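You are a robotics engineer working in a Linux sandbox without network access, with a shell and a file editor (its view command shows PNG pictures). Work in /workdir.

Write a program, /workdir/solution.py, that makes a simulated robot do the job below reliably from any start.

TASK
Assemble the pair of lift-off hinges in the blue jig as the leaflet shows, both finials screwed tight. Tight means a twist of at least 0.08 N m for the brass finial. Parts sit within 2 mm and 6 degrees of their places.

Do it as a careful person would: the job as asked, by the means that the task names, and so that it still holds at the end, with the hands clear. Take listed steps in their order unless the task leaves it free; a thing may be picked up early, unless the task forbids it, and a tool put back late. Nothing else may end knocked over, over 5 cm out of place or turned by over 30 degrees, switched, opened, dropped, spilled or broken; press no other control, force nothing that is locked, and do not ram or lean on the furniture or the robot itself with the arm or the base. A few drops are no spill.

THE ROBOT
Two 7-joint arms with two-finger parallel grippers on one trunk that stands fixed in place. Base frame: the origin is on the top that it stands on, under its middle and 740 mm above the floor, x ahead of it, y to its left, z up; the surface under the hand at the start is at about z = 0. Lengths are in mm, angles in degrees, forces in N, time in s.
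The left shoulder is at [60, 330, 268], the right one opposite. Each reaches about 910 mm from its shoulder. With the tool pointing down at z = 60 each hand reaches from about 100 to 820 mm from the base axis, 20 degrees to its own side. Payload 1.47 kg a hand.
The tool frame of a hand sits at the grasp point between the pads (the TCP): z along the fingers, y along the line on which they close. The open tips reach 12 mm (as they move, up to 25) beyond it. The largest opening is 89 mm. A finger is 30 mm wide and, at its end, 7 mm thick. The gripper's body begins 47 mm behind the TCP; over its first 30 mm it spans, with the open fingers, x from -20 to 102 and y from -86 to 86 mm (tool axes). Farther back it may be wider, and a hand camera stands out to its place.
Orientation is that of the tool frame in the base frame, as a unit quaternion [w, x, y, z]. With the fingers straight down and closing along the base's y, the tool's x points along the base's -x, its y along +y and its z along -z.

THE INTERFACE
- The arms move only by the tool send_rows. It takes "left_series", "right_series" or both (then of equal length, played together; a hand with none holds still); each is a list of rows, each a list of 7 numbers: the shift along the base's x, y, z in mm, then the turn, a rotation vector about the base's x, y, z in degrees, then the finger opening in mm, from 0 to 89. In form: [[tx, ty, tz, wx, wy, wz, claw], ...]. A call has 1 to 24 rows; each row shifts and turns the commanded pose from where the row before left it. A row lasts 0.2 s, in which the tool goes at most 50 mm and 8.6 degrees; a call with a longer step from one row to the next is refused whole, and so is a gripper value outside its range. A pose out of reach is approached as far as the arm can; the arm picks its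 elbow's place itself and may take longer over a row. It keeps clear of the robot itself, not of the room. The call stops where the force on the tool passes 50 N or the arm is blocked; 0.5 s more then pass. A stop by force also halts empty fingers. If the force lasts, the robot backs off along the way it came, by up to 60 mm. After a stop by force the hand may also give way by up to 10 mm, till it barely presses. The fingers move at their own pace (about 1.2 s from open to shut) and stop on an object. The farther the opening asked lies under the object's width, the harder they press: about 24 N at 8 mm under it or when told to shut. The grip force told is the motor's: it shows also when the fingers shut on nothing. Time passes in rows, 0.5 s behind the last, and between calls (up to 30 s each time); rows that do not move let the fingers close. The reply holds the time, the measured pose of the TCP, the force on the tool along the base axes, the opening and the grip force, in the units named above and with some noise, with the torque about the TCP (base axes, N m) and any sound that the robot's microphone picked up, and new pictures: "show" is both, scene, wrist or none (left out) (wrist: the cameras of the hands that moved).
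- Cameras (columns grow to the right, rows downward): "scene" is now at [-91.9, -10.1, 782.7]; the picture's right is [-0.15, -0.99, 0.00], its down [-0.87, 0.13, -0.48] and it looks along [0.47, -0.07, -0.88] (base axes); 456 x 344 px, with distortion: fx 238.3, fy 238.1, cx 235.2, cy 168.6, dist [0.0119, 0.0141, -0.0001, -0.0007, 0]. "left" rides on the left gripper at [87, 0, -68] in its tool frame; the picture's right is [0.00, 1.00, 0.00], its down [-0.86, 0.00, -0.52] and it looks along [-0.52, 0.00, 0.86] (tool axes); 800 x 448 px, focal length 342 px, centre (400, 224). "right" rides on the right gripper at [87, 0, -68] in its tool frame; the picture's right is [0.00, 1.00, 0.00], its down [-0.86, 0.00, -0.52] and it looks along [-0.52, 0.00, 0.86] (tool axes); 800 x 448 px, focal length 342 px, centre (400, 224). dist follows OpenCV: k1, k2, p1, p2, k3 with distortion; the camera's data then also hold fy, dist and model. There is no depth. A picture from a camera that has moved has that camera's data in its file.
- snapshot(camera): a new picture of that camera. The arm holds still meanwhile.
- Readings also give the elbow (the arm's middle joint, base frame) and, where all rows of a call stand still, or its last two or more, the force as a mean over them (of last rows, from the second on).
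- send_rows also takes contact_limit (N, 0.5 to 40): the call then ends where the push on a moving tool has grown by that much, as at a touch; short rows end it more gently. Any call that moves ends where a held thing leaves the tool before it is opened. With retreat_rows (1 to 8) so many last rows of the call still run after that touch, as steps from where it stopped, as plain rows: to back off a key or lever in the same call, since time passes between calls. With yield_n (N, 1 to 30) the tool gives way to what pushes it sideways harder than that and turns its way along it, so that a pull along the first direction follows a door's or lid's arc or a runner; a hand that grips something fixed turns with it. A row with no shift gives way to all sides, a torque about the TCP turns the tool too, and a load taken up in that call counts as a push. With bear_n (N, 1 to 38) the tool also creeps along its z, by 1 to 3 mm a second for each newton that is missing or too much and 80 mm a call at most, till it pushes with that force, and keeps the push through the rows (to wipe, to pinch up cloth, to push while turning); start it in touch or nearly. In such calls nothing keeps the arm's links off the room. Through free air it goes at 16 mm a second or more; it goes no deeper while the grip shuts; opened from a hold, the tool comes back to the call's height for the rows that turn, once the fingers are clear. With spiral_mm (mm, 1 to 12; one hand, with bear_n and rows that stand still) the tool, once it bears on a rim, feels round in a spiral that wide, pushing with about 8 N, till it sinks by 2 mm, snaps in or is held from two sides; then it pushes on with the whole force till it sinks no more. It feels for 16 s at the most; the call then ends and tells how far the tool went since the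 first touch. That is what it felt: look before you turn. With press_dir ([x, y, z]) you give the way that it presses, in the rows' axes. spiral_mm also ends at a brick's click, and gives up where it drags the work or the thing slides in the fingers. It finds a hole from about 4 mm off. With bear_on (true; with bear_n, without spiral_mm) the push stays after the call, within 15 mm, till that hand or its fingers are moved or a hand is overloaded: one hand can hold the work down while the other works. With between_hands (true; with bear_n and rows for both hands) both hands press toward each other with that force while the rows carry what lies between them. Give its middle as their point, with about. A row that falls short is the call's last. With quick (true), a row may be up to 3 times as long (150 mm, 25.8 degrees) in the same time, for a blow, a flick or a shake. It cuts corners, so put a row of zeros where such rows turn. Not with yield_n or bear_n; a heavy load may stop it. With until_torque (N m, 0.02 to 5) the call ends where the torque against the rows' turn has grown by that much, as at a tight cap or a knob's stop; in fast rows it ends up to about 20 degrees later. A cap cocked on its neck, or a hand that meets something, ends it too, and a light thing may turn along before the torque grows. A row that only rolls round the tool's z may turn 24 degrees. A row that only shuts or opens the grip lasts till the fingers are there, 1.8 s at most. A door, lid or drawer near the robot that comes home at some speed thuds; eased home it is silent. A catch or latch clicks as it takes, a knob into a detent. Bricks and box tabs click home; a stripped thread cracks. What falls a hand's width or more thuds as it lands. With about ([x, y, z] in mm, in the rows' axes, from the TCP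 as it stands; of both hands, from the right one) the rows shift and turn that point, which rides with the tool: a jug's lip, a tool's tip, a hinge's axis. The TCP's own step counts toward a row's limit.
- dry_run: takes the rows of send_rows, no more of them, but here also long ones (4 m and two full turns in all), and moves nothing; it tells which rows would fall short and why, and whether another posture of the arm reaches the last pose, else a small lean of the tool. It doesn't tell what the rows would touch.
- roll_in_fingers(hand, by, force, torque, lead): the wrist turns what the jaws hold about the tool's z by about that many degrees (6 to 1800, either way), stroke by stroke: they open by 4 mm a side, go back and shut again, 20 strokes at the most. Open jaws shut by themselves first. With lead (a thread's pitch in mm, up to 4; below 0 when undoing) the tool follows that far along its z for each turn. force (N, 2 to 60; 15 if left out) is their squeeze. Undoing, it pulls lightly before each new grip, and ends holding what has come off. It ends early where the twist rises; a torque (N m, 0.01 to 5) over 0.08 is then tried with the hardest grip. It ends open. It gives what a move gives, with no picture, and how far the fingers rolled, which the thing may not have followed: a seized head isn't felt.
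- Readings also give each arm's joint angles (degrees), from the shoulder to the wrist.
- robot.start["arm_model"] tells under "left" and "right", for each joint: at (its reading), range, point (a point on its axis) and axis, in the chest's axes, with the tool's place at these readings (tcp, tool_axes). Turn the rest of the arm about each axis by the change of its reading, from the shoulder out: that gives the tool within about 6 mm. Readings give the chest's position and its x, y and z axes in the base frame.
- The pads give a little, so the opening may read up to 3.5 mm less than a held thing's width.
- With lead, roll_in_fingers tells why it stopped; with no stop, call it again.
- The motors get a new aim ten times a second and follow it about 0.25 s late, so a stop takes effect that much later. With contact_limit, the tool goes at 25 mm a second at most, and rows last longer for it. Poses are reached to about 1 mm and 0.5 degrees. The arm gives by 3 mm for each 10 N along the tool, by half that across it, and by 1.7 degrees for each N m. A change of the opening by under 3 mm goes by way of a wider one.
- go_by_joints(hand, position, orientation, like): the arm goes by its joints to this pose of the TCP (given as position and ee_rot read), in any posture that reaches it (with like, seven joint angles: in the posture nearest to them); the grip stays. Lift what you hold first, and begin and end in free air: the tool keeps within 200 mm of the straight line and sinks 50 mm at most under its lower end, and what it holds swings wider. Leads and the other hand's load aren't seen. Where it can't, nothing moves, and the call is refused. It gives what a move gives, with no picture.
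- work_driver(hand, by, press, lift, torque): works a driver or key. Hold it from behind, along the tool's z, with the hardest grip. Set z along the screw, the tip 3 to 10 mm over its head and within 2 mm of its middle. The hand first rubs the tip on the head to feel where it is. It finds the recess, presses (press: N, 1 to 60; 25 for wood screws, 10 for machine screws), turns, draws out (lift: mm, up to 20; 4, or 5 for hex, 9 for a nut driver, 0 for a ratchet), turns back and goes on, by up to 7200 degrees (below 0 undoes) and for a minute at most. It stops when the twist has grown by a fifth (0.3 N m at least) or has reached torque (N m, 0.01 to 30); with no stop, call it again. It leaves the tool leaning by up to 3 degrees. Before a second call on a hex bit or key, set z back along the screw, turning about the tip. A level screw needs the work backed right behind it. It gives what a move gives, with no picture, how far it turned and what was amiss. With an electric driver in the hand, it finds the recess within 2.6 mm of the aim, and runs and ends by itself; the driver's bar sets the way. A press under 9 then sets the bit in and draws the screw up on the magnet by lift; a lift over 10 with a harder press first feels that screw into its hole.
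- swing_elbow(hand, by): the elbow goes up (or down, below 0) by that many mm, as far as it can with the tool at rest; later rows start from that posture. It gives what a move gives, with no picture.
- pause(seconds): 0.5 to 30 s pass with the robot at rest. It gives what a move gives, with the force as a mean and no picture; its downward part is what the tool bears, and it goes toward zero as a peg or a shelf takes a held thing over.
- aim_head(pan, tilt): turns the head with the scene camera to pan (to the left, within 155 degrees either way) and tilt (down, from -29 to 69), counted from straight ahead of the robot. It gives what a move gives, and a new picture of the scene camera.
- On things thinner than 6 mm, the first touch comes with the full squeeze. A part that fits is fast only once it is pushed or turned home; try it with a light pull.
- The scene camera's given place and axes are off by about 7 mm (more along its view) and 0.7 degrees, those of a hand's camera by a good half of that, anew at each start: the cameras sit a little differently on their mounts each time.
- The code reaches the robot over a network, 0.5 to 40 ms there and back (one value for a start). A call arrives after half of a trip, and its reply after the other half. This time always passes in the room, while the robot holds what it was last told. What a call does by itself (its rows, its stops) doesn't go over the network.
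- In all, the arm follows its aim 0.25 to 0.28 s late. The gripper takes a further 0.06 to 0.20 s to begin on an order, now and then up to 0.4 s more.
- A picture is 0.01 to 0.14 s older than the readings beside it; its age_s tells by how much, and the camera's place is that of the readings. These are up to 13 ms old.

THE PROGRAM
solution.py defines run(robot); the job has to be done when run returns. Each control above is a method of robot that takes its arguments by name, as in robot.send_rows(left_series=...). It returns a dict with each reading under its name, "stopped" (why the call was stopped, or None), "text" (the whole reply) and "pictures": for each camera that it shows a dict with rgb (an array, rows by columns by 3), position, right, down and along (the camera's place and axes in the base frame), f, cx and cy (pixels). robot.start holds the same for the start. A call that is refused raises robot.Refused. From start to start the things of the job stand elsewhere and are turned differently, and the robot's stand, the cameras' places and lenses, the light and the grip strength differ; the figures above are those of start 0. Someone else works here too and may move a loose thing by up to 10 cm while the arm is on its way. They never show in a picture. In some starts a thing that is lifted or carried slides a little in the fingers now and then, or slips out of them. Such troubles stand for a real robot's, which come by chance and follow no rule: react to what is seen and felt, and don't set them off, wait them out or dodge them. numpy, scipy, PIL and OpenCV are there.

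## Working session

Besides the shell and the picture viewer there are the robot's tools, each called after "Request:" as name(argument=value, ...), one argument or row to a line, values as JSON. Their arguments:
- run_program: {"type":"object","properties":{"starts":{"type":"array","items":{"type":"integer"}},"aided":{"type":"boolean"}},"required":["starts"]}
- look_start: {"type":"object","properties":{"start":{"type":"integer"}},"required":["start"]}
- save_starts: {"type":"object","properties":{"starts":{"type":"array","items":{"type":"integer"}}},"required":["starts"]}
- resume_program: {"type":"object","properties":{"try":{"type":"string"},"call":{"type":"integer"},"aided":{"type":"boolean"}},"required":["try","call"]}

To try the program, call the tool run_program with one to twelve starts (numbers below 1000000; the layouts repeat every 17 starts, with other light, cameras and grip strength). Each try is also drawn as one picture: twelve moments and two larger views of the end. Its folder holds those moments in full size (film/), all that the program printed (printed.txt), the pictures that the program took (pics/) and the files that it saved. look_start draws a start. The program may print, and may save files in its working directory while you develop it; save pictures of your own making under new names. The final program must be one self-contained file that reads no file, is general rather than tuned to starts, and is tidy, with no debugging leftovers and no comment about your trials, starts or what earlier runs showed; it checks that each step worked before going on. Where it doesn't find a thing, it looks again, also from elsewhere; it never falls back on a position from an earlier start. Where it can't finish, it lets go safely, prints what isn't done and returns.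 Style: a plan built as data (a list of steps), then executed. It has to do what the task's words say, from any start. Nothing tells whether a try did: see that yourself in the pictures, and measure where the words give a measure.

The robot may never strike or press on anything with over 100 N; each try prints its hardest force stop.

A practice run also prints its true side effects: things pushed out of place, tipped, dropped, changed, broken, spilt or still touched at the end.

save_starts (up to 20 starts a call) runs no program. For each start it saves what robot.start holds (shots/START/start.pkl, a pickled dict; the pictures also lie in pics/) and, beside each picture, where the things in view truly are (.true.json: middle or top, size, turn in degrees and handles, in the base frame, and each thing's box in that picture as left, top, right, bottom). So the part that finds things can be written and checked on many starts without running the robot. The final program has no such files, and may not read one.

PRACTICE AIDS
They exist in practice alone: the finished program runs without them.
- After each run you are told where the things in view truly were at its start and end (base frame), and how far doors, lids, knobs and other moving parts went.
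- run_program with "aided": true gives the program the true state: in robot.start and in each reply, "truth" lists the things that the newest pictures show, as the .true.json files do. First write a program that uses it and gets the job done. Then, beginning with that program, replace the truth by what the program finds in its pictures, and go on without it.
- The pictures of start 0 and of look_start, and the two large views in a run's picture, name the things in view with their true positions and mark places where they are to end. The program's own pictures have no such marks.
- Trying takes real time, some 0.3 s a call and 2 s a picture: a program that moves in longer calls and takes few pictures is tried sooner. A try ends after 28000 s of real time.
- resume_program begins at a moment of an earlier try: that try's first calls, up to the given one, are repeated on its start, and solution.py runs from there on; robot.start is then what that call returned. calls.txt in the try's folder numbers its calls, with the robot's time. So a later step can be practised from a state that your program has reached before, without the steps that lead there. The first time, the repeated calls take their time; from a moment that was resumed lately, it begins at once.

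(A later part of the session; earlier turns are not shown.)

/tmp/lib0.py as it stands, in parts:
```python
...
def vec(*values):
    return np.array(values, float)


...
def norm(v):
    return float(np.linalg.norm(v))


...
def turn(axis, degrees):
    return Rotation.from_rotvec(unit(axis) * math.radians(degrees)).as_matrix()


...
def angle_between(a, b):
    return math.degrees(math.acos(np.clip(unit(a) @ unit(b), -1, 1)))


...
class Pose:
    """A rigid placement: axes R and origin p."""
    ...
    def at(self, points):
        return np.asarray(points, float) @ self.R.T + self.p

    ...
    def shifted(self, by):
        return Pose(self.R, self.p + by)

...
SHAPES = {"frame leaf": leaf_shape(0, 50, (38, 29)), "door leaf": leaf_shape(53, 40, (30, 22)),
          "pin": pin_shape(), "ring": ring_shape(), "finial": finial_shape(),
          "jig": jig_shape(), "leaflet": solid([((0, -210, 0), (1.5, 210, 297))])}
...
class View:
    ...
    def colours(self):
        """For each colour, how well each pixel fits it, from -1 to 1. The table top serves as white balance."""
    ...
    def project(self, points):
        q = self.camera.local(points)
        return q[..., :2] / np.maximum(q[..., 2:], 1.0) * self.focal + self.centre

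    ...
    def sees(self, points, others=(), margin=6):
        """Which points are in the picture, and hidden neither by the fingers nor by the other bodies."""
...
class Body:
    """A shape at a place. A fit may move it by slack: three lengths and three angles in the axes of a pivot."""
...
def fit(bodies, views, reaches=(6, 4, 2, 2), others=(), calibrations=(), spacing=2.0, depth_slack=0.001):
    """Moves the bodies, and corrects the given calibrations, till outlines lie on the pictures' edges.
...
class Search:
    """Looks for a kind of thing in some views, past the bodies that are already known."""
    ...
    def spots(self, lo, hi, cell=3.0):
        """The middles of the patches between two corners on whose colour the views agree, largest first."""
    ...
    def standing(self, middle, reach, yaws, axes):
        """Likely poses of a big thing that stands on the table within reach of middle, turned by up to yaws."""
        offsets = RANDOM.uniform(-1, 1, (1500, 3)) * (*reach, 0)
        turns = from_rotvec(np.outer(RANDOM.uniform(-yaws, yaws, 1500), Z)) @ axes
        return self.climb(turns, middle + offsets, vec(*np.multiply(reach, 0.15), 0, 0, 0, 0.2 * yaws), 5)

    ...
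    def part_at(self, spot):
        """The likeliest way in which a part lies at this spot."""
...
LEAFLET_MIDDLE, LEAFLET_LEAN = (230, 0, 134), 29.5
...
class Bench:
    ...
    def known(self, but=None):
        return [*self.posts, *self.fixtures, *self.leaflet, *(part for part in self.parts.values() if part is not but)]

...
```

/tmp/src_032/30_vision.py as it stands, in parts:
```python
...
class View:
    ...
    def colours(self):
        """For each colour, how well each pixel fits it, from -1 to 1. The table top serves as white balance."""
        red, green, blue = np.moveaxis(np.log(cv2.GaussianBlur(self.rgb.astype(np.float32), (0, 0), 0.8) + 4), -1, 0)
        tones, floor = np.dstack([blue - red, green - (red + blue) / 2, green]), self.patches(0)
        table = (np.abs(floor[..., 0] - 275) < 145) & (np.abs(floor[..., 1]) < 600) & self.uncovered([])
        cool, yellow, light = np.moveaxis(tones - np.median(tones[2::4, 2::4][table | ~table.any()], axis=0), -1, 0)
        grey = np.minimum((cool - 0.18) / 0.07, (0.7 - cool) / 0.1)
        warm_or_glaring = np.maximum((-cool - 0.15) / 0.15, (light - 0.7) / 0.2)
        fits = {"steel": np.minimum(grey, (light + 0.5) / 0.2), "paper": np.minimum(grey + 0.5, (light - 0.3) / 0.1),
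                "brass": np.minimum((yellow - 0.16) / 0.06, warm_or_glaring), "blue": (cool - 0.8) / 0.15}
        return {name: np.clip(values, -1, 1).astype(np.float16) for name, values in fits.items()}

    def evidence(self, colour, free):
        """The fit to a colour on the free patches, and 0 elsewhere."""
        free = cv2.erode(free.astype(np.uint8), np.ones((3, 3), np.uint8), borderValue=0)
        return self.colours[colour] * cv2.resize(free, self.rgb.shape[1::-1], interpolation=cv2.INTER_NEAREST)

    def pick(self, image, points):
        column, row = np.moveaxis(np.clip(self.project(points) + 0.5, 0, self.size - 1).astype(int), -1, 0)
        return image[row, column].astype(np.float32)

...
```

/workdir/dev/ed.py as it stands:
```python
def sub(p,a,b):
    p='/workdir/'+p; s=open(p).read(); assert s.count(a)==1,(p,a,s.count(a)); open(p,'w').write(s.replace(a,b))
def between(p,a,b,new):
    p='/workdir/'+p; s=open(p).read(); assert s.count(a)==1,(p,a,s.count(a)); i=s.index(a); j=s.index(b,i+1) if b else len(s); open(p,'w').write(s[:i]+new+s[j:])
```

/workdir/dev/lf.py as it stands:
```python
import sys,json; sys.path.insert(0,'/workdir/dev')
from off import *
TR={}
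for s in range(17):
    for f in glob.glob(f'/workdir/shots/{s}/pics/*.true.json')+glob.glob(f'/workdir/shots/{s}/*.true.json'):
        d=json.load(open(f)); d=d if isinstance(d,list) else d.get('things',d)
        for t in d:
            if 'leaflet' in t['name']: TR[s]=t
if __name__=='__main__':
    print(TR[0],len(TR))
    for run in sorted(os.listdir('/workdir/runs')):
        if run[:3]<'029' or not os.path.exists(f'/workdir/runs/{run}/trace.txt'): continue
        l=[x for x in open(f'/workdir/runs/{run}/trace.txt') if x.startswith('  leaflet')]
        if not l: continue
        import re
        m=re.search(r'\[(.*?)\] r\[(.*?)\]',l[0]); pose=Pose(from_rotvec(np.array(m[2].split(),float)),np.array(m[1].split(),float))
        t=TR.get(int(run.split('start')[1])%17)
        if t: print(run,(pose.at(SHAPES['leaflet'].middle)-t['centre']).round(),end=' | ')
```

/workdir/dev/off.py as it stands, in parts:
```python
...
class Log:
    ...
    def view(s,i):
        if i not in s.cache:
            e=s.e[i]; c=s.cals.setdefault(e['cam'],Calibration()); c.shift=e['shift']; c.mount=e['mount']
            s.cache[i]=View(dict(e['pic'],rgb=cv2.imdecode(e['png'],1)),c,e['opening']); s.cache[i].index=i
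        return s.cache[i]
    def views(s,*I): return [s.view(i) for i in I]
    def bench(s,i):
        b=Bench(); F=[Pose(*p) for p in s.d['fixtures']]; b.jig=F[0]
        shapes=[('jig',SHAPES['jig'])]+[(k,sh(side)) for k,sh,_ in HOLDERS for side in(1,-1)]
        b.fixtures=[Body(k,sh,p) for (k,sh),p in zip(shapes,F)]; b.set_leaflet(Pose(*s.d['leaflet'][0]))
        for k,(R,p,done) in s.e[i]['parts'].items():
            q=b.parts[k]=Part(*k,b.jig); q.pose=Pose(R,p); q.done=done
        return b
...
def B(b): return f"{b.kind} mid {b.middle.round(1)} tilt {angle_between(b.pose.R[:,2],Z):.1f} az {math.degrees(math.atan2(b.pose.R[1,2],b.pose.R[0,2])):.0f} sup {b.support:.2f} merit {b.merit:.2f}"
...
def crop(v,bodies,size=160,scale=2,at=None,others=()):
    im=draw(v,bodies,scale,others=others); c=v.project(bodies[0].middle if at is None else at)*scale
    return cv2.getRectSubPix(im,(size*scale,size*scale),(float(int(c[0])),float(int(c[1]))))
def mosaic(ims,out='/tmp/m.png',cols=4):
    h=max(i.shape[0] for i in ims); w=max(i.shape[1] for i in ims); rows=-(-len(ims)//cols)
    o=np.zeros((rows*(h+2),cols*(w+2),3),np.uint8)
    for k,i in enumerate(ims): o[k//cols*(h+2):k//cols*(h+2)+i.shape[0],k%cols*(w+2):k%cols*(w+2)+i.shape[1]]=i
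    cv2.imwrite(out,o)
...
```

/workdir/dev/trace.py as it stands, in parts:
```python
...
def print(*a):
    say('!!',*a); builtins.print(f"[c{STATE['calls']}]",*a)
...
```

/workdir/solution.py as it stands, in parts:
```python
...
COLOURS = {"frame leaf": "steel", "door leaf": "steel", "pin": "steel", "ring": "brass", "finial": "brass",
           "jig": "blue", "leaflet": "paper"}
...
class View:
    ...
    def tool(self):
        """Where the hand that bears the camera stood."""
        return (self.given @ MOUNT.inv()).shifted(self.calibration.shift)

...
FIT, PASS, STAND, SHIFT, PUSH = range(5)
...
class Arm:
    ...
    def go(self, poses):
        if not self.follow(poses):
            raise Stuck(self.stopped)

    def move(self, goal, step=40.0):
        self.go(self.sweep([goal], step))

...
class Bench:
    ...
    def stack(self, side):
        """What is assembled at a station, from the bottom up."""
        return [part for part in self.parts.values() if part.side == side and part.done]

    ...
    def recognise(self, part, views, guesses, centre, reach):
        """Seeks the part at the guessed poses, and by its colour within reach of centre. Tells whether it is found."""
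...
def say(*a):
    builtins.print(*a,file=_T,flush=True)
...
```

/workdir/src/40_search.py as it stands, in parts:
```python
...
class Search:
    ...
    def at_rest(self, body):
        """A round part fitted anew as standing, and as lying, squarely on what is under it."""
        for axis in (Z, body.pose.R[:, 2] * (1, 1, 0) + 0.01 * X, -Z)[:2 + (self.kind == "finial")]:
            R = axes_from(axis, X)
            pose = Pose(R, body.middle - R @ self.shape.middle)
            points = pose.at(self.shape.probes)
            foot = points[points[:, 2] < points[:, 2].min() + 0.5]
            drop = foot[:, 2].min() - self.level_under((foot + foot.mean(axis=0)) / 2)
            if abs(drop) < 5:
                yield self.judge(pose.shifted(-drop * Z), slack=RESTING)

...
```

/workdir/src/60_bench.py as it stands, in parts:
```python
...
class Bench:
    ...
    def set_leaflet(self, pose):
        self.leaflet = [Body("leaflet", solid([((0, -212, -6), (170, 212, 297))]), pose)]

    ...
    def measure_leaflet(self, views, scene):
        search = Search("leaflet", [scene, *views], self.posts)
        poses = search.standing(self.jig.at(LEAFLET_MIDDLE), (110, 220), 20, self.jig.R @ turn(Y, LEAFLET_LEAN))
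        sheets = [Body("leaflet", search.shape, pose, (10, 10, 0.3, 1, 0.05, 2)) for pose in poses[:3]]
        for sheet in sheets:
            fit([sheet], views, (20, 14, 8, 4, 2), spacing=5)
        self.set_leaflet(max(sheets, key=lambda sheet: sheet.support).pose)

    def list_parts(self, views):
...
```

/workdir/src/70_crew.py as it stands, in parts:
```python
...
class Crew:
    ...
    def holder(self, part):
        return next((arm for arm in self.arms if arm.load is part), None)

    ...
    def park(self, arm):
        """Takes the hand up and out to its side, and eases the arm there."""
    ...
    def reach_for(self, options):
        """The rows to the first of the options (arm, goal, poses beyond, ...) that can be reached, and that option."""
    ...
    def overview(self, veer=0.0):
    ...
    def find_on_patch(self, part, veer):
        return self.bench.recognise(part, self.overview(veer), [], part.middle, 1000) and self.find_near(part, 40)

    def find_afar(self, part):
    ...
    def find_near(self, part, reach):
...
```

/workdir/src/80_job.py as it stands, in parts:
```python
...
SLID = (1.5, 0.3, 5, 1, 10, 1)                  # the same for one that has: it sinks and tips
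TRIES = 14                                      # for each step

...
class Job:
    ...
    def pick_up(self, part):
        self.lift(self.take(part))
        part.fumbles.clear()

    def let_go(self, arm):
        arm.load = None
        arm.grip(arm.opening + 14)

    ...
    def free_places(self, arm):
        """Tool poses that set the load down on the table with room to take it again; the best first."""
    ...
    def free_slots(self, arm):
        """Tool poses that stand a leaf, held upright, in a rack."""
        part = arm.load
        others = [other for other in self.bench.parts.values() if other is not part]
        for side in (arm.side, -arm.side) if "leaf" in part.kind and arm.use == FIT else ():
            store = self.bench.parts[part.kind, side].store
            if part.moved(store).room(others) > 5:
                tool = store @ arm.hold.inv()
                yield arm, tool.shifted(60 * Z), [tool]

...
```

View /tmp/m.png

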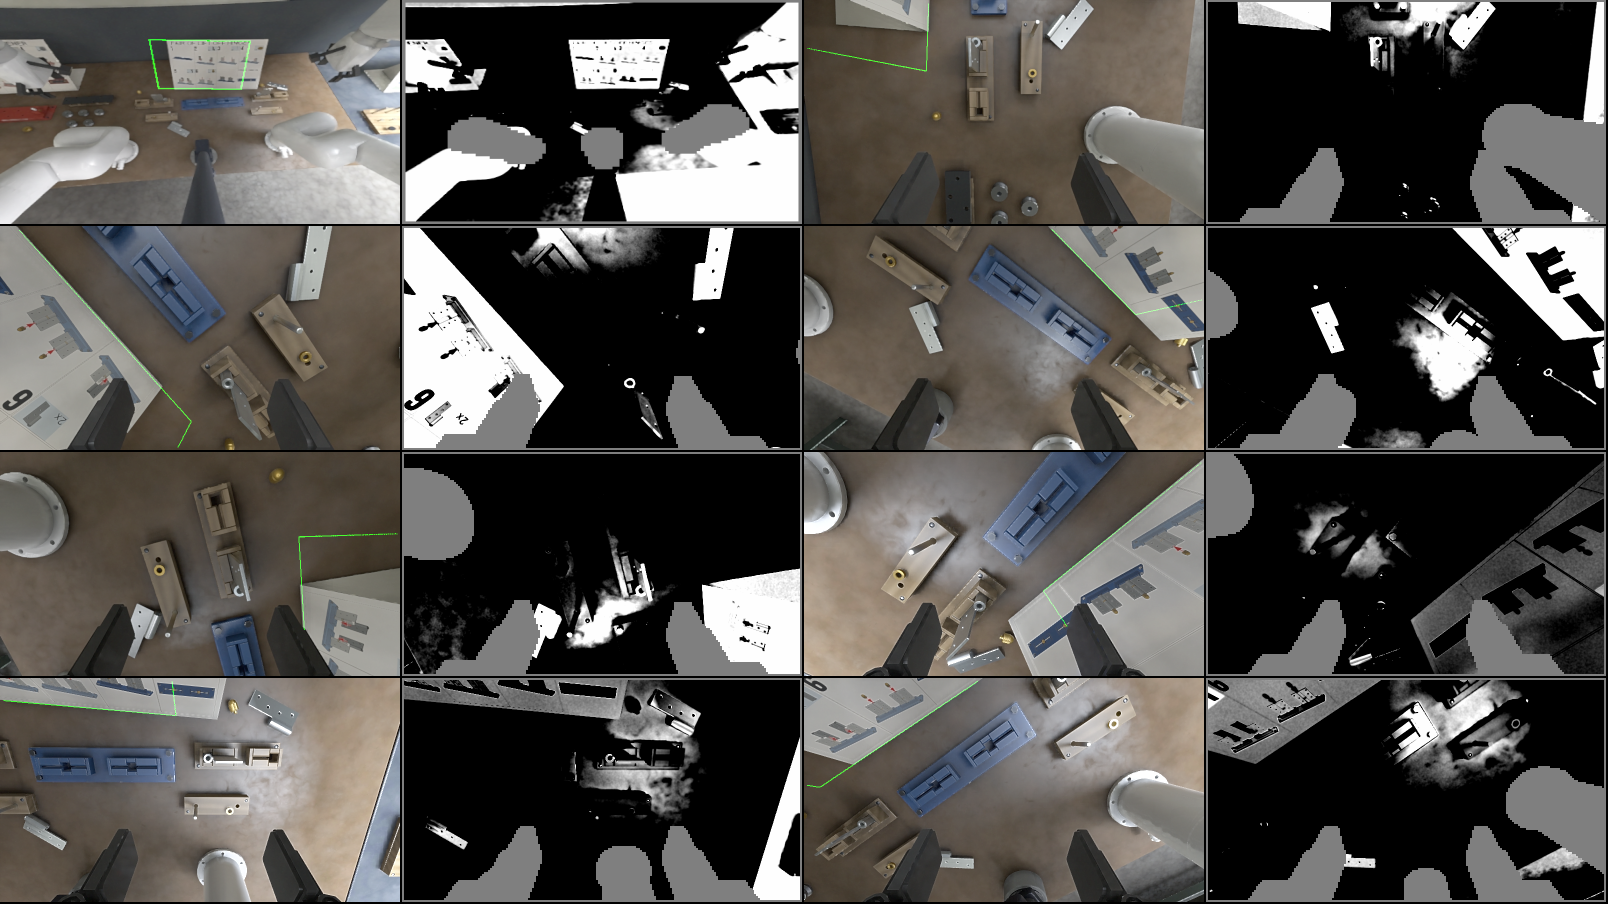

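```bash
cd /workdir; cat > /tmp/t4.py <<'E'
import sys; sys.path.insert(0,'/workdir/dev')
from lf import *
runs=[r for r in sorted(os.listdir('/workdir/runs')) if r[:3] in('028','029','030','031','033') and os.path.exists(f'/workdir/runs/{r}/log.pkl')]
for run in runs[int(sys.argv[1])::2]:
    L=Log(run); t=TR[int(run.split('start')[1])%17]
    n=next((i for i,e in enumerate(L.e) if e['parts']),None)
    if n is None: continue
    b=L.bench(n); V=L.views(*range(n)); scene=[v for v in V if v.opening is None][-1]; V=[v for v in V if v.opening is not None]
    out=[]
    for W in ([scene],[scene,*V]):
        S=Search('leaflet',W,b.posts)
        for pose in S.standing(b.jig.at(LEAFLET_MIDDLE),(110,220),20,b.jig.R@turn(Y,LEAFLET_LEAN))[:2]:
            sh=Body('leaflet',S.shape,pose,(10,10,.3,1,.05,2)); fit([sh],V,(20,14,8,4,2),spacing=5)
            e=sh.middle-t['centre']+(23,0,0); out.append((round(float(sh.support),2),int(e[0]),int(e[1])))
    bad=[o for o in out if max(abs(o[1]),abs(o[2]))>8]
    if bad: print(run,out,'BEST',max(out),flush=True)
E
export OMP_NUM_THREADS=1 OPENBLAS_NUM_THREADS=1; time (python3 /tmp/t4.py 0 > /tmp/o0 2>&1 & sleep 2; python3 /tmp/t4.py 1 > /tmp/o1 2>&1; wait); cat /tmp/o0 /tmp/o1
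```

```text
028_start38 [(0.2, 20, -18), (0.24, 27, -17), (0.84, 0, 0), (0.64, -1, 0)] BEST (0.84, 0, 0)
028_start40 [(0.24, 12, -5), (0.22, 20, -7), (0.3, 1, 55), (0.24, 0, 57)] BEST (0.3, 1, 55)
028_start48 [(0.47, -1, 10), (0.4, -1, 9), (0.82, 0, 1), (0.81, 0, 1)] BEST (0.82, 0, 1)
029_start56 [(0.25, 35, -3), (0.25, 35, -3), (0.75, 0, 3), (0.73, 0, 3)] BEST (0.75, 0, 3)
029_start58 [(0.77, 2, -12), (0.77, 2, -12), (0.86, 0, -4), (0.85, 0, -4)] BEST (0.86, 0, -4)
030_start60 [(0.73, 2, 9), (0.67, 3, 9), (0.5, -2, 0), (0.79, 0, 0)] BEST (0.79, 0, 0)
031_start74 [(0.33, -3, -4), (0.29, 22, -8), (0.62, 0, 3), (0.63, 0, 3)] BEST (0.63, 0, 3)
031_start76 [(0.64, 0, 0), (0.75, 0, 1), (0.32, 2, 39), (0.25, 49, 86)] BEST (0.75, 0, 1)
033_start73 [(0.71, 2, 12), (0.72, 2, 12), (0.78, 0, 3), (0.76, 0, 3)] BEST (0.78, 0, 3)
028_start43 [(0.72, 2, -1), (0.72, 2, -1), (0.64, 0, 9), (0.54, -1, -8)] BEST (0.72, 2, -1)
029_start40 [(0.26, -3, 1), (0.25, 23, -10), (0.3, 25, -1), (0.12, 29, 75)] BEST (0.3, 25, -1)
030_start58 [(0.67, 2, -12), (0.65, 2, -12), (0.9, 0, -3), (0.9, 0, -3)] BEST (0.9, 0, -3)
030_start65 [(0.8, -15, 14), (0.78, -15, 14), (0.74, -15, 15), (0.72, -15, 15)] BEST (0.8, -15, 14)
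031_start69 [(0.21, 43, -10), (0.24, 42, -10), (0.73, 0, -2), (0.7, 0, -2)] BEST (0.73, 0, -2)
031_start73 [(0.64, 2, 12), (0.67, 2, 12), (0.79, 0, 4), (0.76, 0, 4)] BEST (0.79, 0, 4)
033_start76 [(0.65, 0, 1), (0.69, 0, 1), (0.16, 41, 62), (0.13, 30, 67)] BEST (0.69, 0, 1)
real	1m13.227s
user	2m16.131s
sys	0m4.998s
```

```bash
cd /workdir; python3 - <<'E'
import sys; sys.path.insert(0,'/workdir/dev')
from ed import *
between('src/60_bench.py','    def measure_leaflet(self, views, scene):','    def list_parts(','''    def measure_leaflet(self, views, scene):
        def fitted(pose):
            sheet = Body("leaflet", SHAPES["leaflet"], pose, (10, 10, 0.3, 0.05, 0.05, 2), Pose(None, pose.p))
            fit([sheet], views, (20, 14, 8, 4, 2), spacing=5)
            return sheet

        middle, axes = self.jig.at(LEAFLET_MIDDLE), self.jig.R @ turn(Y, LEAFLET_LEAN)
        rough = [Search("leaflet", seen, self.posts).standing(middle, (110, 220), 20, axes)[0]
                 for seen in ([scene], [scene, *views])]
        shifts = list(itertools.product((0, -25, 25), (0, -25, 25), (0,)))
        sheets = [fitted(pose.shifted(shift)) for pose in rough for shift in shifts]
        self.set_leaflet(max(sheets, key=lambda sheet: sheet.support).pose)

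''')
E
cat > /tmp/t4.py <<'E'
import sys; sys.path.insert(0,'/workdir/dev')
from lf import *
runs=[r for r in sorted(os.listdir('/workdir/runs')) if r[:3] in('028','029','030','031','033') and os.path.exists(f'/workdir/runs/{r}/log.pkl')]
for run in runs[int(sys.argv[1])::2]:
    L=Log(run); t=TR[int(run.split('start')[1])%17]
    n=next((i for i,e in enumerate(L.e) if e['parts']),None)
    if n is None: continue
    b=L.bench(n); V=L.views(*range(n)); scene=[v for v in V if v.opening is None][-1]; V=[v for v in V if v.opening is not None]
    t0=time.time(); b.measure_leaflet(V,scene)
    sh=Body('leaflet',SHAPES['leaflet'],b.leaflet[0].pose,(.01,)*6); fit([sh],V,(2,),spacing=5)
    e=sh.middle-t['centre']+(23,0,0); print(run[:3]+run[9:],e.round().astype(int),f'{sh.support:.2f}',end=' | ',flush=True)
print(time.time()-t0)
E
export OMP_NUM_THREADS=1 OPENBLAS_NUM_THREADS=1; time (python3 /tmp/t4.py 0 > /tmp/o0 2>&1 & sleep 2; python3 /tmp/t4.py 1 > /tmp/o1 2>&1; wait); cat /tmp/o0 /tmp/o1
```

```text
02835 [ 0 -2  1] 0.84 | 02838 [0 0 1] 0.84 | 02840 [1 2 1] 0.75 | 02842 [0 2 1] 0.88 | 02845 [0 1 1] 0.81 | 02848 [1 1 1] 0.88 | 02935 [ 1 -2  1] 0.84 | 02941 [ 0 -4  2] 0.90 | 02952 [ 1 -2  1] 0.76 | 02954 [ 1 -2  1] 0.84 | 02956 [1 3 2] 0.83 | 02958 [ 0 -4  1] 0.86 | 03041 [ 0 -4  1] 0.90 | 03057 [1 2 1] 0.80 | 03060 [0 0 1] 0.81 | 03062 [1 1 1] 0.92 | 03064 [0 2 1] 0.81 | 03066 [-1  1  1] 0.80 | 03168 [0 2 1] 0.80 | 03170 [0 3 1] 0.82 | 03172 [0 0 1] 0.83 | 03174 [1 3 1] 0.79 | 03176 [0 1 1] 0.87 | 03178 [1 0 1] 0.83 | 03373 [0 4 1] 0.85 | 3.381281852722168
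02837 [ 0 -2  1] 0.80 | 02839 [1 3 1] 0.88 | 02841 [ 0 -4  1] 0.90 | 02843 [1 1 1] 0.73 | 02846 [ 0 -3  1] 0.81 | 02850 [0 1 1] 0.80 | 02940 [0 2 0] 0.81 | 02951 [ 1 12  1] 0.79 | 02953 [0 3 1] 0.84 | 02955 [-1  0  0] 0.86 | 02957 [1 1 1] 0.81 | 02959 [0 1 1] 0.86 | 03055 [0 0 1] 0.83 | 03058 [ 0 -4  1] 0.90 | 03061 [0 0 1] 0.87 | 03063 [ 1 -3  1] 0.86 | 03065 [-16  15   1] 0.81 | 03067 [0 0 1] 0.79 | 03169 [ 1 -2  1] 0.74 | 03171 [ 0 -2  1] 0.82 | 03173 [0 4 1] 0.87 | 03175 [ 0 -4  1] 0.87 | 03177 [1 0 1] 0.83 | 03179 [1 1 1] 0.81 | 03376 [0 1 1] 0.88 | 3.055619955062866
real	1m36.672s
user	3m1.440s
sys	0m4.095s
```

```bash
cd /workdir; sed -i 's/shifts = list(itertools.product((0, -25, 25), (0, -25, 25), (0,)))/shifts = list(itertools.product((0, -25, 25), (0, -12, 12, -30, 30), (0,)))/' src/60_bench.py; grep -c "recognise False" runs/03[01]*/trace.txt | grep -v ":0" | tr '\n' ' '; grep -h "recognise False" runs/03[01]*/trace.txt | cut -c1-60 | awk '{print $3,$4}' | sort | uniq -c; cat > /tmp/t3.py <<'E'
import sys; sys.path.insert(0,'/workdir/dev')
from off import *
L=Log('033_start76'); b=L.bench(13); V=L.views(*range(7,13)); mid=vec(245,-342,27); ims=[];ms=[]
for v in V:
    c=v.project(mid); print(c.round(),v.sees(mid[None]))
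    ims.append(crop(v,[],100,2,at=mid)); m=cv2.resize(((v.colours['brass'].astype(np.float32)+1)*127).astype(np.uint8),None,fx=2,fy=2)
    ms.append(cv2.cvtColor(cv2.getRectSubPix(m,(200,200),tuple(map(float,c*2))),cv2.COLOR_GRAY2BGR))
mosaic(ims+ms,cols=6)
E
python3 /tmp/t3.py
```

```text
runs/030_start58/trace.txt:1 runs/031_start70/trace.txt:1 runs/031_start71/trace.txt:1 runs/031_start73/trace.txt:133 runs/031_start74/trace.txt:4 runs/031_start76/trace.txt:3       5 door leaf
    138 ring mid
[354. 143.] [ True]
[199. 255.] [ True]
[380. 270.] [ True]
[462. 256.] [ True]
[617.  79.] [ True]
[464. 239.] [ True]
```

View /tmp/m.png

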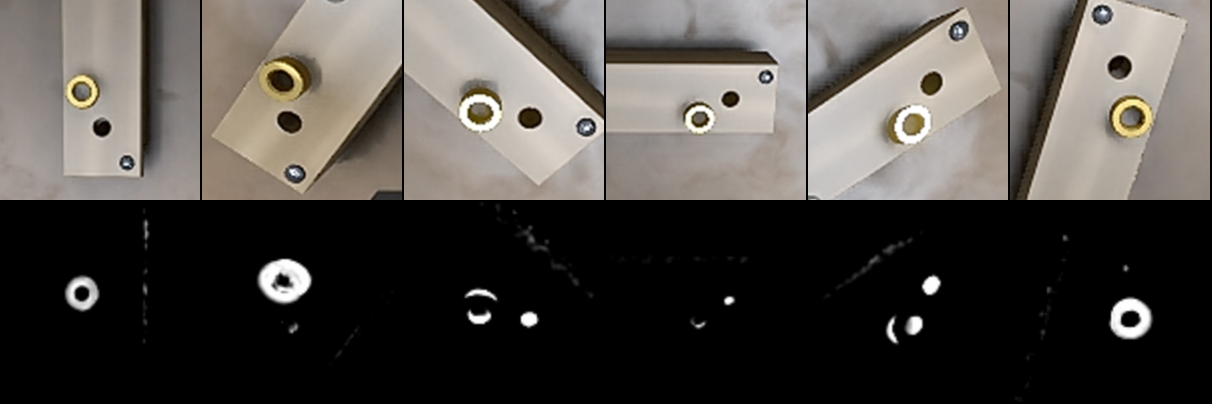

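```bash
cd /workdir; for r in 031_start74 031_start76 031_start70 031_start71; do echo $r; grep -n -B3 "recognise False" runs/$r/trace.txt | cut -c1-130 | grep -v "view [0-9]*$" | grep -v " [lr] t[0-9]" | head -14; done
```

```text
031_start74
47-  recognise True door leaf mid [303.7 229.8  10.1] tilt 90.1 az -109  (4.7s)
48-      spot [ 445. -491.   21.] [12, 9, 8, 10, 7] door leaf mid [ 445.2 -459.9   34.3] tilt 102.3 az -81 sup 0.16 merit 0.13
49-      spot [  56. -234.  106.] [4] door leaf mid [  60.9 -226.3  106.7] tilt 63.8 az -141 sup 0.36 merit 0.31
50:  recognise False door leaf mid [ 330.1 -360.2    5. ] tilt 0.0 az -85  (4.2s)
--
104-      spot [ 339. -471.   89.] [17] door leaf mid [ 337.3 -451.4   92.4] tilt 97.6 az -134 sup 0.25 merit 0.23
105-      spot [ 413. -446.   66.] [19, 17] door leaf mid [ 392.5 -420.4   53.9] tilt 105.6 az 130 sup 0.20 merit 0.15
106-      spot [ 373. -396.  113.] [18, 19] door leaf mid [ 373.4 -406.8  124.2] tilt 134.3 az 132 sup 0.17 merit 0.12
107:  recognise False door leaf mid [ 330.1 -360.2    5. ] tilt 0.0 az -85  (3.6s)
--
135-      spot [ 442. -487.   24.] [31, 28, 26, 29] door leaf mid [ 437.3 -473.5   41.5] tilt 145.8 az -73 sup 0.26 merit 0.17
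136-      spot [  57. -226.  105.] [23] door leaf mid [  58.9 -241.6  110.8] tilt 68.8 az -152 sup 0.22 merit 0.20
137:  recognise False door leaf mid [ 330.1 -360.2    5. ] tilt 0.0 az -85  (4.7s)
--
031_start76
40-  recognise True pin mid [ 245.  -265.    44.8] tilt 0.1 az 76  (0.7s)
41-      spot [244. 200.  27.] [3, 6, 2, 4, 1] ring mid [243.5 199.5  26.9] tilt 0.0 az -174 sup 0.83 merit 0.79
42-  recognise True ring mid [243.5 199.5  26.9] tilt 0.0 az -174  (2.0s)
43:  recognise False ring mid [ 244.9 -310.1   27. ] tilt 0.0 az 179  (1.2s)
--
113-      spot [244. 200.  28.] [20, 23, 19, 21, 18] ring mid [243.4 199.5  26.9] tilt 0.0 az -170 sup 0.82 merit 0.78
114-  recognise True ring mid [243.5 199.5  27. ] tilt 0.1 az -172  (3.2s)
115-      judge [26, 29, 25, 24, 28] ring mid [ 245.1 -310.1   27. ] tilt 0.0 az 177 sup 0.01 merit 0.00 moved [ 0.2 -0.  -0. ]
116:  recognise False ring mid [ 244.9 -310.1   27. ] tilt 0.0 az 179  (2.1s)
--
285-      spot [244. 200.  27.] [51, 54, 50, 52, 49] ring mid [243.4 199.6  26.9] tilt 0.0 az -136 sup 0.83 merit 0.79
286-  recognise True ring mid [243.4 199.6  26.7] tilt 0.1 az -158  (3.0s)
287-      judge [57, 60, 56, 55, 59] ring mid [ 245.  -310.1   27. ] tilt 0.0 az 178 sup 0.01 merit 0.00 moved [0.1 0.  0. ]
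288:  recognise False ring mid [ 244.9 -310.1   27. ] tilt 0.0 az 179  (2.1s)
031_start70
41-      spot [265. 198.  27.] [3, 6, 2, 4, 1] ring mid [263.1 198.   26.9] tilt 0.0 az 9 sup 0.86 merit 0.83
42-  recognise True ring mid [263.1 198.   26.9] tilt 0.0 az 9  (2.1s)
43-      spot [ 244. -336.   28.] [9, 12, 8, 7, 10] ring mid [ 243.7 -334.9   32.1] tilt 119.8 az 126 sup 0.50 merit 0.41
44:  recognise False ring mid [ 244.7 -310.1   27. ] tilt 0.0 az -94  (2.5s)
031_start71
330-      spot [ 191. -320.   27.] [49, 52, 48, 47, 51] ring mid [ 190.6 -320.1   26.9] tilt 0.0 az 78 sup 0.87 merit 0.68
331-  recognise True ring mid [ 190.6 -320.    27. ] tilt 0.0 az 55  (2.5s)
332-      judge [48, 51, 45, 50, 44] door leaf mid [303.5 -73.6 125.8] tilt 92.3 az -9 sup 0.09 merit 0.05 moved [-0.7  0.5  0.3]
333:  recognise False door leaf mid [304.2 -74.1 125.5] tilt 92.3 az -9  (1.9s)
```

```bash
cd /workdir; sed -n 137,175p runs/031_start74/trace.txt | grep -v "view [0-9]*$" | grep -v " [lr] t[0-9]" | cut -c1-140 | head -20; grep "===\|!!" runs/031_start76/trace.txt | cut -c1-90 | head -16; cat > /tmp/t3.py <<'E'
import sys; sys.path.insert(0,'/workdir/dev')
from off import *
ims=[]
for run,mid,col,size in (('031_start74',vec(445,-491,5),'steel',200),('031_start70',vec(244,-335,27),'brass',67)):
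    L=Log(run); V=L.views(*range(7,13)); a=[];ms=[]; k=200//size+(size==67)
    for v in V:
        c=v.project(mid); a.append(crop(v,[],size,k,at=mid)); m=cv2.resize(((v.colours[col].astype(np.float32)+1)*127).astype(np.uint8),None,fx=k,fy=k)
        ms.append(cv2.cvtColor(cv2.getRectSubPix(m,(200,200),tuple(map(float,c*k))),cv2.COLOR_GRAY2BGR))
    ims+=a+ms
mosaic(ims,cols=6)
E
python3 /tmp/t3.py
```

```text
  recognise False door leaf mid [ 330.1 -360.2    5. ] tilt 0.0 az -85  (4.7s)
      spot [ 307. -210.   23.] [33, 32] door leaf mid [ 305.  -189.3   14.7] tilt 91.2 az -91 sup 0.39 merit 0.13
      spot [ 459. -273.   26.] [33, 32] door leaf mid [ 466.  -266.9   48.4] tilt 114.3 az -119 sup 0.14 merit 0.04
      spot [326.  21.  16.] [34, 33] door leaf mid [310.7   8.1   1.7] tilt 56.0 az -58 sup 0.28 merit 0.04
      spot [ 473. -243.   81.] [34, 33, 32] door leaf mid [ 476.9 -247.2   97.1] tilt 100.5 az -98 sup 0.23 merit 0.20
  recognise False door leaf mid [ 330.1 -360.2    5. ] tilt 0.0 az -85  (3.4s)
      spot [ 424. -483.   19.] [35, 36] door leaf mid [ 420.8 -478.6   10.2] tilt 90.9 az -11 sup 0.73 merit 0.71
  recognise True door leaf mid [ 420.8 -478.6   10.2] tilt 90.9 az -11  (1.1s)
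      judge [40, 39, 38] door leaf mid [ 420.9 -478.1    9. ] tilt 90.8 az -11 sup 0.74 merit 0.63 moved [ 0.1  0.6 -1.2]
      spot [ 424. -482.   15.] [39, 40, 38] door leaf mid [ 428.  -483.5   11.7] tilt 86.7 az -18 sup 0.17 merit 0.14
  recognise True door leaf mid [ 420.9 -478.1    9. ] tilt 90.8 az -11  (2.1s)
=== seat ['left frame leaf'] c162 real 660
- take
  approach left use 0 cost 0.0 open 24 stroke None room 8.0 (0.1s)
      judge [41] frame leaf mid [350.1 119.   58.8] tilt 0.2 az 30 sup 0.78 merit 0.69 moved [0.4 0.1 0. ]
=== survey [] c0 real 0
=== make_room ['left finial'] c46 real 173
=== make_room ['right finial'] c46 real 176
!! make_room: the right hand met something on its way
!! make_room: the right hand met something on its way
!! make_room: the right hand met something on its way
=== make_room ['left door leaf'] c180 real 866
=== make_room ['right door leaf'] c180 real 866
=== seat ['left frame leaf'] c180 real 867
!! seat: the left frame leaf has slipped out of the left hand
!! seat: the left frame leaf has slipped out of the left hand
=== seat ['right frame leaf'] c300 real 998
=== seat ['left pin'] c324 real 1017
=== seat ['right pin'] c355 real 1049
=== seat ['left ring'] c379 real 1068
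=== seat ['right ring'] c403 real 1090
```

View /tmp/m.png

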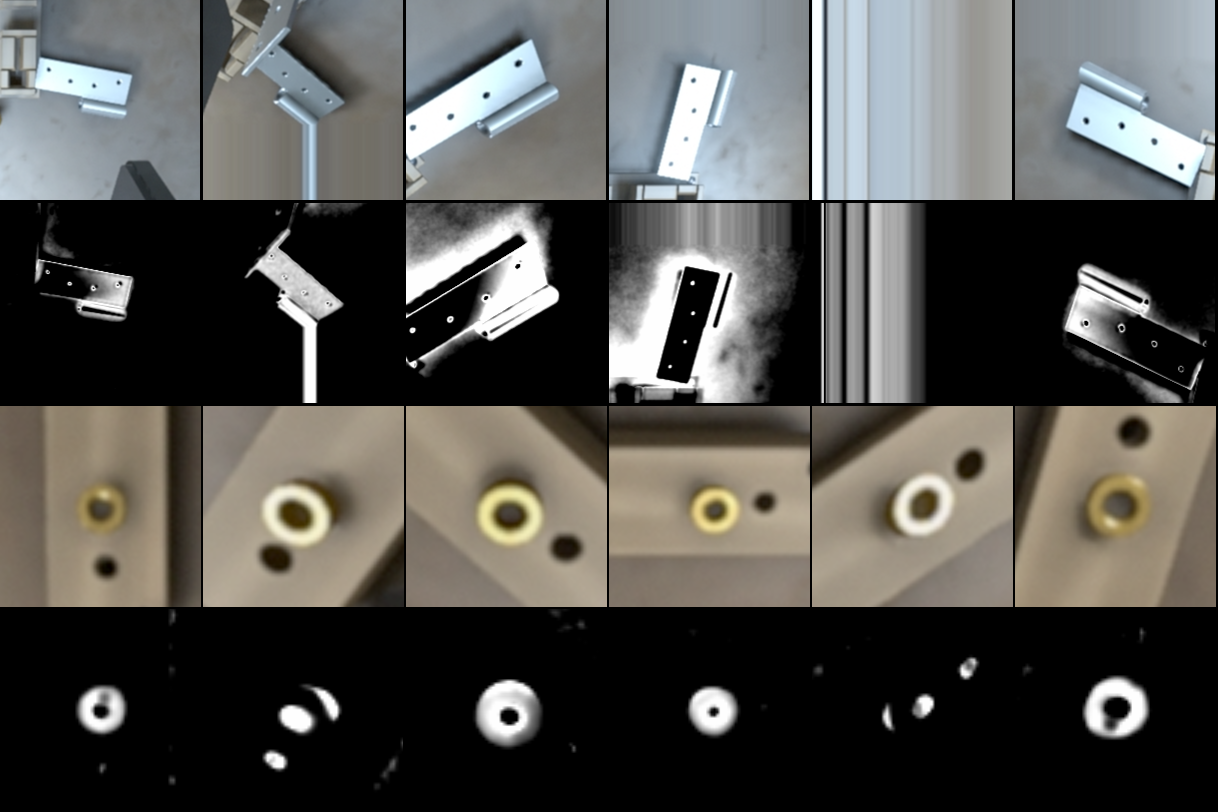

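```bash
cd /workdir; python3 - <<'E'
import sys; sys.path.insert(0,'/workdir/dev')
from ed import *
sub('src/30_vision.py','''                "brass": np.minimum((yellow - 0.16) / 0.06, warm_or_glaring), "blue": (cool - 0.8) / 0.15}
''','''                "brass": np.minimum((yellow - 0.16) / 0.06, warm_or_bright), "blue": (cool - 0.8) / 0.15,
                "glare": (np.min([red, green, blue], axis=0) - 5.33) / 0.04}
''')
sub('src/30_vision.py','warm_or_glaring = ','warm_or_bright = ')
between('src/30_vision.py','    def evidence(self, colour, free):','    def pick(','''    def evidence(self, colour, free):
        """The fit to a colour on the free patches, and 0 elsewhere. Glare speaks for steel, and against no colour."""
        free = cv2.erode(free.astype(np.uint8), np.ones((3, 3), np.uint8), borderValue=0)
        fits = np.maximum(self.colours[colour], np.minimum(self.colours["glare"], int(colour == "steel")))
        return fits * cv2.resize(free, self.rgb.shape[1::-1], interpolation=cv2.INTER_NEAREST)

''')
E
cat > dev/sv.py <<'E'
import sys; sys.path.insert(0,'/workdir/dev')
from off import *
runs=[r for r in sorted(os.listdir('/workdir/runs')) if r[:3] in sys.argv[2].split(',') and os.path.exists(f'/workdir/runs/{r}/log.pkl')]
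for run in runs[int(sys.argv[1])::2]:
    L=Log(run)
    n=next((i for i,e in enumerate(L.e) if e['parts']),None)
    if n is None: continue
    b=L.bench(n); old=dict(b.parts); V=[v for v in L.views(*range(n)) if v.opening is not None]
    b.list_parts(V); out=[]
    for k,p in b.parts.items():
        d=norm(p.middle-old[k].middle); a=angle_between(p.pose.R[:,2],old[k].pose.R[:,2]); a=min(a,180-a) if k[0] in('ring','pin') else a
        if not p.sure or d>2 or a>6: out.append(f'{p.name} sure {p.sure} {p.middle.round()} was {old[k].middle.round()} angle {a:.0f}')
    print(run,out,flush=True)
E
export OMP_NUM_THREADS=1 OPENBLAS_NUM_THREADS=1; time (python3 dev/sv.py 0 030,031,033 > /tmp/o0 2>&1 & sleep 2; python3 dev/sv.py 1 030,031,033 > /tmp/o1 2>&1; wait); cat /tmp/o0 /tmp/o1 | grep -v "\[\]$"
```

```text
031_start70 ['right ring sure False [ 245. -310.   27.] was [ 245. -310.   27.] angle 0']
031_start74 ['right door leaf sure True [ 421. -478.    9.] was [ 330. -360.    5.] angle 91']
031_start76 ['right ring sure True [ 236. -338.   27.] was [ 245. -310.   27.] angle 0']
030_start58 ['right ring sure True [ 245. -181.   27.] was [ 245. -161.   27.] angle 0']
033_start76 ['right ring sure True [ 236. -338.   27.] was [ 245. -310.   27.] angle 0']
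real	4m26.631s
user	8m30.909s
sys	0m4.875s
```

```bash
cd /workdir; cat > /tmp/t5.py <<'E'
import sys; sys.path.insert(0,'/workdir/dev')
from off import *
L=Log('031_start70'); b=L.bench(13); V=L.views(*range(1,13)); p=b.parts['ring',-1]; K=b.known(p)
j=Search.judge
def judge(s,*a,**k):
    r=j(s,*a,**k); print('   ',B(r),round(r.cover,4)); return r
Search.judge=judge
for spot in Search('ring',V,K).spots((170,-385,3),(320,-235,51))[:4]:
    print(spot); print(B(Search('ring',V,K,spot).part_at(spot)))
v=L.view(8); c=v.project(vec(244,-335,30)).astype(int); print(v.rgb[c[1],c[0]-12:c[0]+12].T)
E
python3 /tmp/t5.py
```

```text
[ 243.67 -335.99   29.01]
    ring mid [ 243.8 -334.8   32.2] tilt 60.2 az -55 sup 0.50 merit 0.41 0.3337
    ring mid [ 243.3 -335.6   30.4] tilt 120.3 az 144 sup 0.50 merit 0.41 0.3402
    ring mid [ 244.2 -336.1   31.9] tilt 90.0 az -56 sup 0.47 merit 0.36 0.2873
    ring mid [ 244.1 -336.    26.9] tilt 0.0 az 104 sup 0.80 merit 0.65 0.3364
    ring mid [ 244.2 -336.2   31.9] tilt 90.0 az 145 sup 0.41 merit 0.33 0.2923
ring mid [ 244.1 -336.    26.9] tilt 0.0 az 104 sup 0.80 merit 0.65
[[136 170 218 239 238 212 149  80  42  37  37  36  35  38  38  40  66 120 184 226 238 224 180 115]
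 [125 161 211 234 234 207 142  71  31  23  24  24  24  28  28  31  58 112 177 220 232 217 172 105]
 [101 131 176 199 198 171 107  39   3   0   0   2   3   8   8   8  28  74 132 171 182 168 126  66]]
```

```bash
cd /workdir; python3 - <<'E'
import sys; sys.path.insert(0,'/workdir/dev')
from ed import *
sub('src/40_search.py','if abs(drop) < 5:','if abs(drop) < 8:')
sub('src/80_job.py','''"""Tool poses that stand a leaf, held upright, in a rack."""''','''"""Tool poses that stand a leaf or a pin, held upright, in a holder."""''')
sub('src/80_job.py','''if "leaf" in part.kind and arm.use == FIT else ():''','''if COLOURS[part.kind] == "steel" and arm.use == FIT else ():''')
sub('src/70_crew.py','''        return self.bench.recognise(part, self.overview(veer), [], part.middle, 1000) and self.find_near(part, 40)
''','''        views = self.overview(veer)
        return self.bench.recognise(part, views, [part.store], part.middle, 1000) and self.find_near(part, 40)
''')
open('/workdir/dev/x3.py','w').write('''
# ---- experiment: parts are taken out of the jig behind the program's back, and dropped
_seat=Job.seat; _todo={('pin',-1):'frame leaf',('door leaf',1):'pin',('door leaf',-1):'ring'}
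def seat(s,part):
    kind=_todo.pop((part.kind,part.side),None)
    if kind=='pin': _remove(s,s.bench.parts['ring',part.side])
    if kind: _remove(s,s.bench.parts[kind,part.side])
    _seat(s,part)
def _remove(s,v):
    say('@@@ removing',v.name); pose=v.pose; others=s.bench.stack(v.side)
    v.done=False; s.pick_up(v); arm=s.crew.holder(v)
    rows,(_,_,(tool,))=s.crew.reach_for(s.free_places(arm)); arm.go(rows)
    arm.move(tool.shifted(25*Z)@Pose(turn(X,25 if v.kind!='ring' else 0))); s.let_go(arm)
    say('@@@ left at',B(v)); v.pose,v.done=pose,True
    s.crew.park(arm)
Job.seat=seat
''')
E
python3 dev/lint.py; sed -i 's/^TRIES = 14 /TRIES = 14 /' src/80_job.py; sh dev/mk.sh x3; sed -i 's/^TRIES = 14 /TRIES = 6 /' solution.py
```

```text
unused ['run']
undefined set()
```

Request:
run_program(
  starts=[73,76],
)

```text
start 73: the program ran to its end; ended at 719 s after 463 calls; force stops 0; side effects: none; picture: runs/034_start73/film.png
truly, at the start (base frame, mm): frame leaf middle [350.0, 169.0, 58.0], turned 90.0 degrees; steel pivot pin middle [245.0, 125.0, 46.0], turned -90.0 degrees; door leaf middle [215.0, 285.0, 5.0], turned -58.0 degrees; frame leaf middle [350.0, -309.0, 58.0], turned -90.0 degrees; steel pivot pin middle [245.0, -265.0, 46.0], turned -90.0 degrees; brass bearing ring middle [252.0, -345.0, 27.0], turned -107.0 degrees; door leaf middle [177.0, -425.0, 5.0], turned 137.0 degrees; brass finial middle [270.0, -65.0, 13.0], turned 163.0 degrees; brass finial middle [401.0, -329.0, 13.0], turned 118.0 degrees; leaflet middle [527.0, -65.0, 133.0], turned -99.0 degrees; guide pillar middle [185.0, -770.0, 54.0], turned -90.0 degrees; guide pillar middle [185.0, -830.0, 54.0], turned -90.0 degrees; hole punch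 middle [135.0, -770.0, 29.0], turned -90.0 degrees; hole punch middle [135.0, -820.0, 29.0], turned -90.0 degrees; black thumb screw middle [83.0, -785.0, 28.0], turned -90.0 degrees; hole punch middle [135.0, -870.0, 29.0], turned -90.0 degrees
truly, at the end (base frame, mm): frame leaf middle [330.0, 16.0, 60.0], turned 90.0 degrees; brass bearing ring middle [330.0, -5.0, 60.0], turned -158.0 degrees; door leaf middle [215.0, 285.0, 5.0], turned -58.0 degrees; frame leaf middle [148.0, -174.0, 5.0], turned 173.0 degrees; steel pivot pin middle [330.0, -136.0, 48.0], turned -89.0 degrees; door leaf middle [177.0, -425.0, 5.0], turned 137.0 degrees; brass finial middle [270.0, -65.0, 13.0], turned 163.0 degrees; brass finial middle [401.0, -329.0, 13.0], turned 118.0 degrees; grooved roller middle [310.0, 460.0, 9.0], turned -90.0 degrees; grooved roller middle [242.0, 495.0, 9.0], turned -90.0 degrees; grooved roller middle [310.0, 530.0, 9.0], turned -90.0 degrees; black bridge plate middle [400.0, 520.0, 21.0], turned -90.0 degrees; grooved roller middle [242.0, 565.0, 9.0], turned -90.0 degrees; guide pillar middle [185.0, -770.0, 54.0], turned -90.0 degrees; grooved roller middle [310.0, 600.0, 9.0], turned -90.0 degrees; hole punch middle [135.0, -770.0, 29.0], turned -90.0 degrees
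[c240] seat: the right frame leaf is no longer seen in its place
[c313] seat: the right pin is not where it was
[c370] seat: the right pin is not where it was
[c386] seat: the right pin is not where it was
[c402] seat: the right pin is not where it was
[c459] seat: the right pin is not where it was
[c463] Not done: seat right frame leaf, seat right pin, seat right ring, seat left door leaf, seat right door leaf, screw left finial, screw right finial, check left finial, check right finial
calls 463 pictures 111 real 609 cpu 174

start 76: the program ran to its end; ended at 959 s after 670 calls; force stops 0; side effects: none; picture: runs/034_start76/film.png
truly, at the start (base frame, mm): frame leaf middle [350.0, 169.0, 58.0], turned 90.0 degrees; door leaf middle [168.0, 94.0, 5.0], turned 142.0 degrees; frame leaf middle [350.0, -309.0, 58.0], turned -90.0 degrees; steel pivot pin middle [245.0, -265.0, 46.0], turned -90.0 degrees; door leaf middle [433.0, -415.0, 5.0], turned -25.0 degrees; brass finial middle [443.0, 287.0, 13.0], turned -77.0 degrees; brass finial middle [444.0, -338.0, 8.0], turned 113.0 degrees; leaflet middle [535.0, -105.0, 133.0], turned -95.0 degrees; grooved roller middle [310.0, 460.0, 9.0], turned -90.0 degrees; black bridge plate middle [400.0, 520.0, 21.0], turned -90.0 degrees
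truly, at the end (base frame, mm): frame leaf middle [330.0, 16.0, 60.0], turned 91.0 degrees; door leaf middle [168.0, 94.0, 5.0], turned 142.0 degrees; frame leaf middle [231.0, -47.0, 5.0], turned 91.0 degrees; steel pivot pin middle [242.0, 42.0, 4.0], turned -39.0 degrees; door leaf middle [481.0, -472.0, 5.0], turned -56.0 degrees; brass finial middle [255.0, -445.0, 8.0], turned -25.0 degrees; grooved roller middle [310.0, 460.0, 9.0], turned -90.0 degrees; grooved roller middle [242.0, 495.0, 9.0], turned -90.0 degrees; grooved roller middle [310.0, 530.0, 9.0], turned -90.0 degrees; black bridge plate middle [400.0, 520.0, 21.0], turned -90.0 degrees; grooved roller middle [242.0, 565.0, 9.0], turned -90.0 degrees; grooved roller middle [310.0, 600.0, 9.0], turned -90.0 degrees; guide pillar middle [185.0, -770.0, 54.0], turned -90.0 degrees; hole punch middle [135.0, -770.0, 29.0], turned -90.0 degrees; guide pillar middle [185.0, -830.0, 54.0], turned -90.0 degrees; black thumb screw middle [83.0, -785.0, 28.0], turned -90.0 degrees
[c238] seat: the right pin is not in its place
[c251] seat: the right pin is not where it was
[c387] seat: the right frame leaf is no longer seen in its place
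[c416] seat: the right pin is not where it was
[c471] seat: the right pin is not where it was
[c486] seat: the right pin is not where it was
[c542] seat: the right frame leaf has slipped out of the right hand
[c665] seat: no arm finds a way there
[c667] leave: the right frame leaf has slipped out of the left hand
[c670] Not done: seat right frame leaf, seat right pin, seat right ring, seat left door leaf, seat right door leaf, screw left finial, screw right finial, check left finial, check right finial
calls 670 pictures 135 real 923 cpu 316
```

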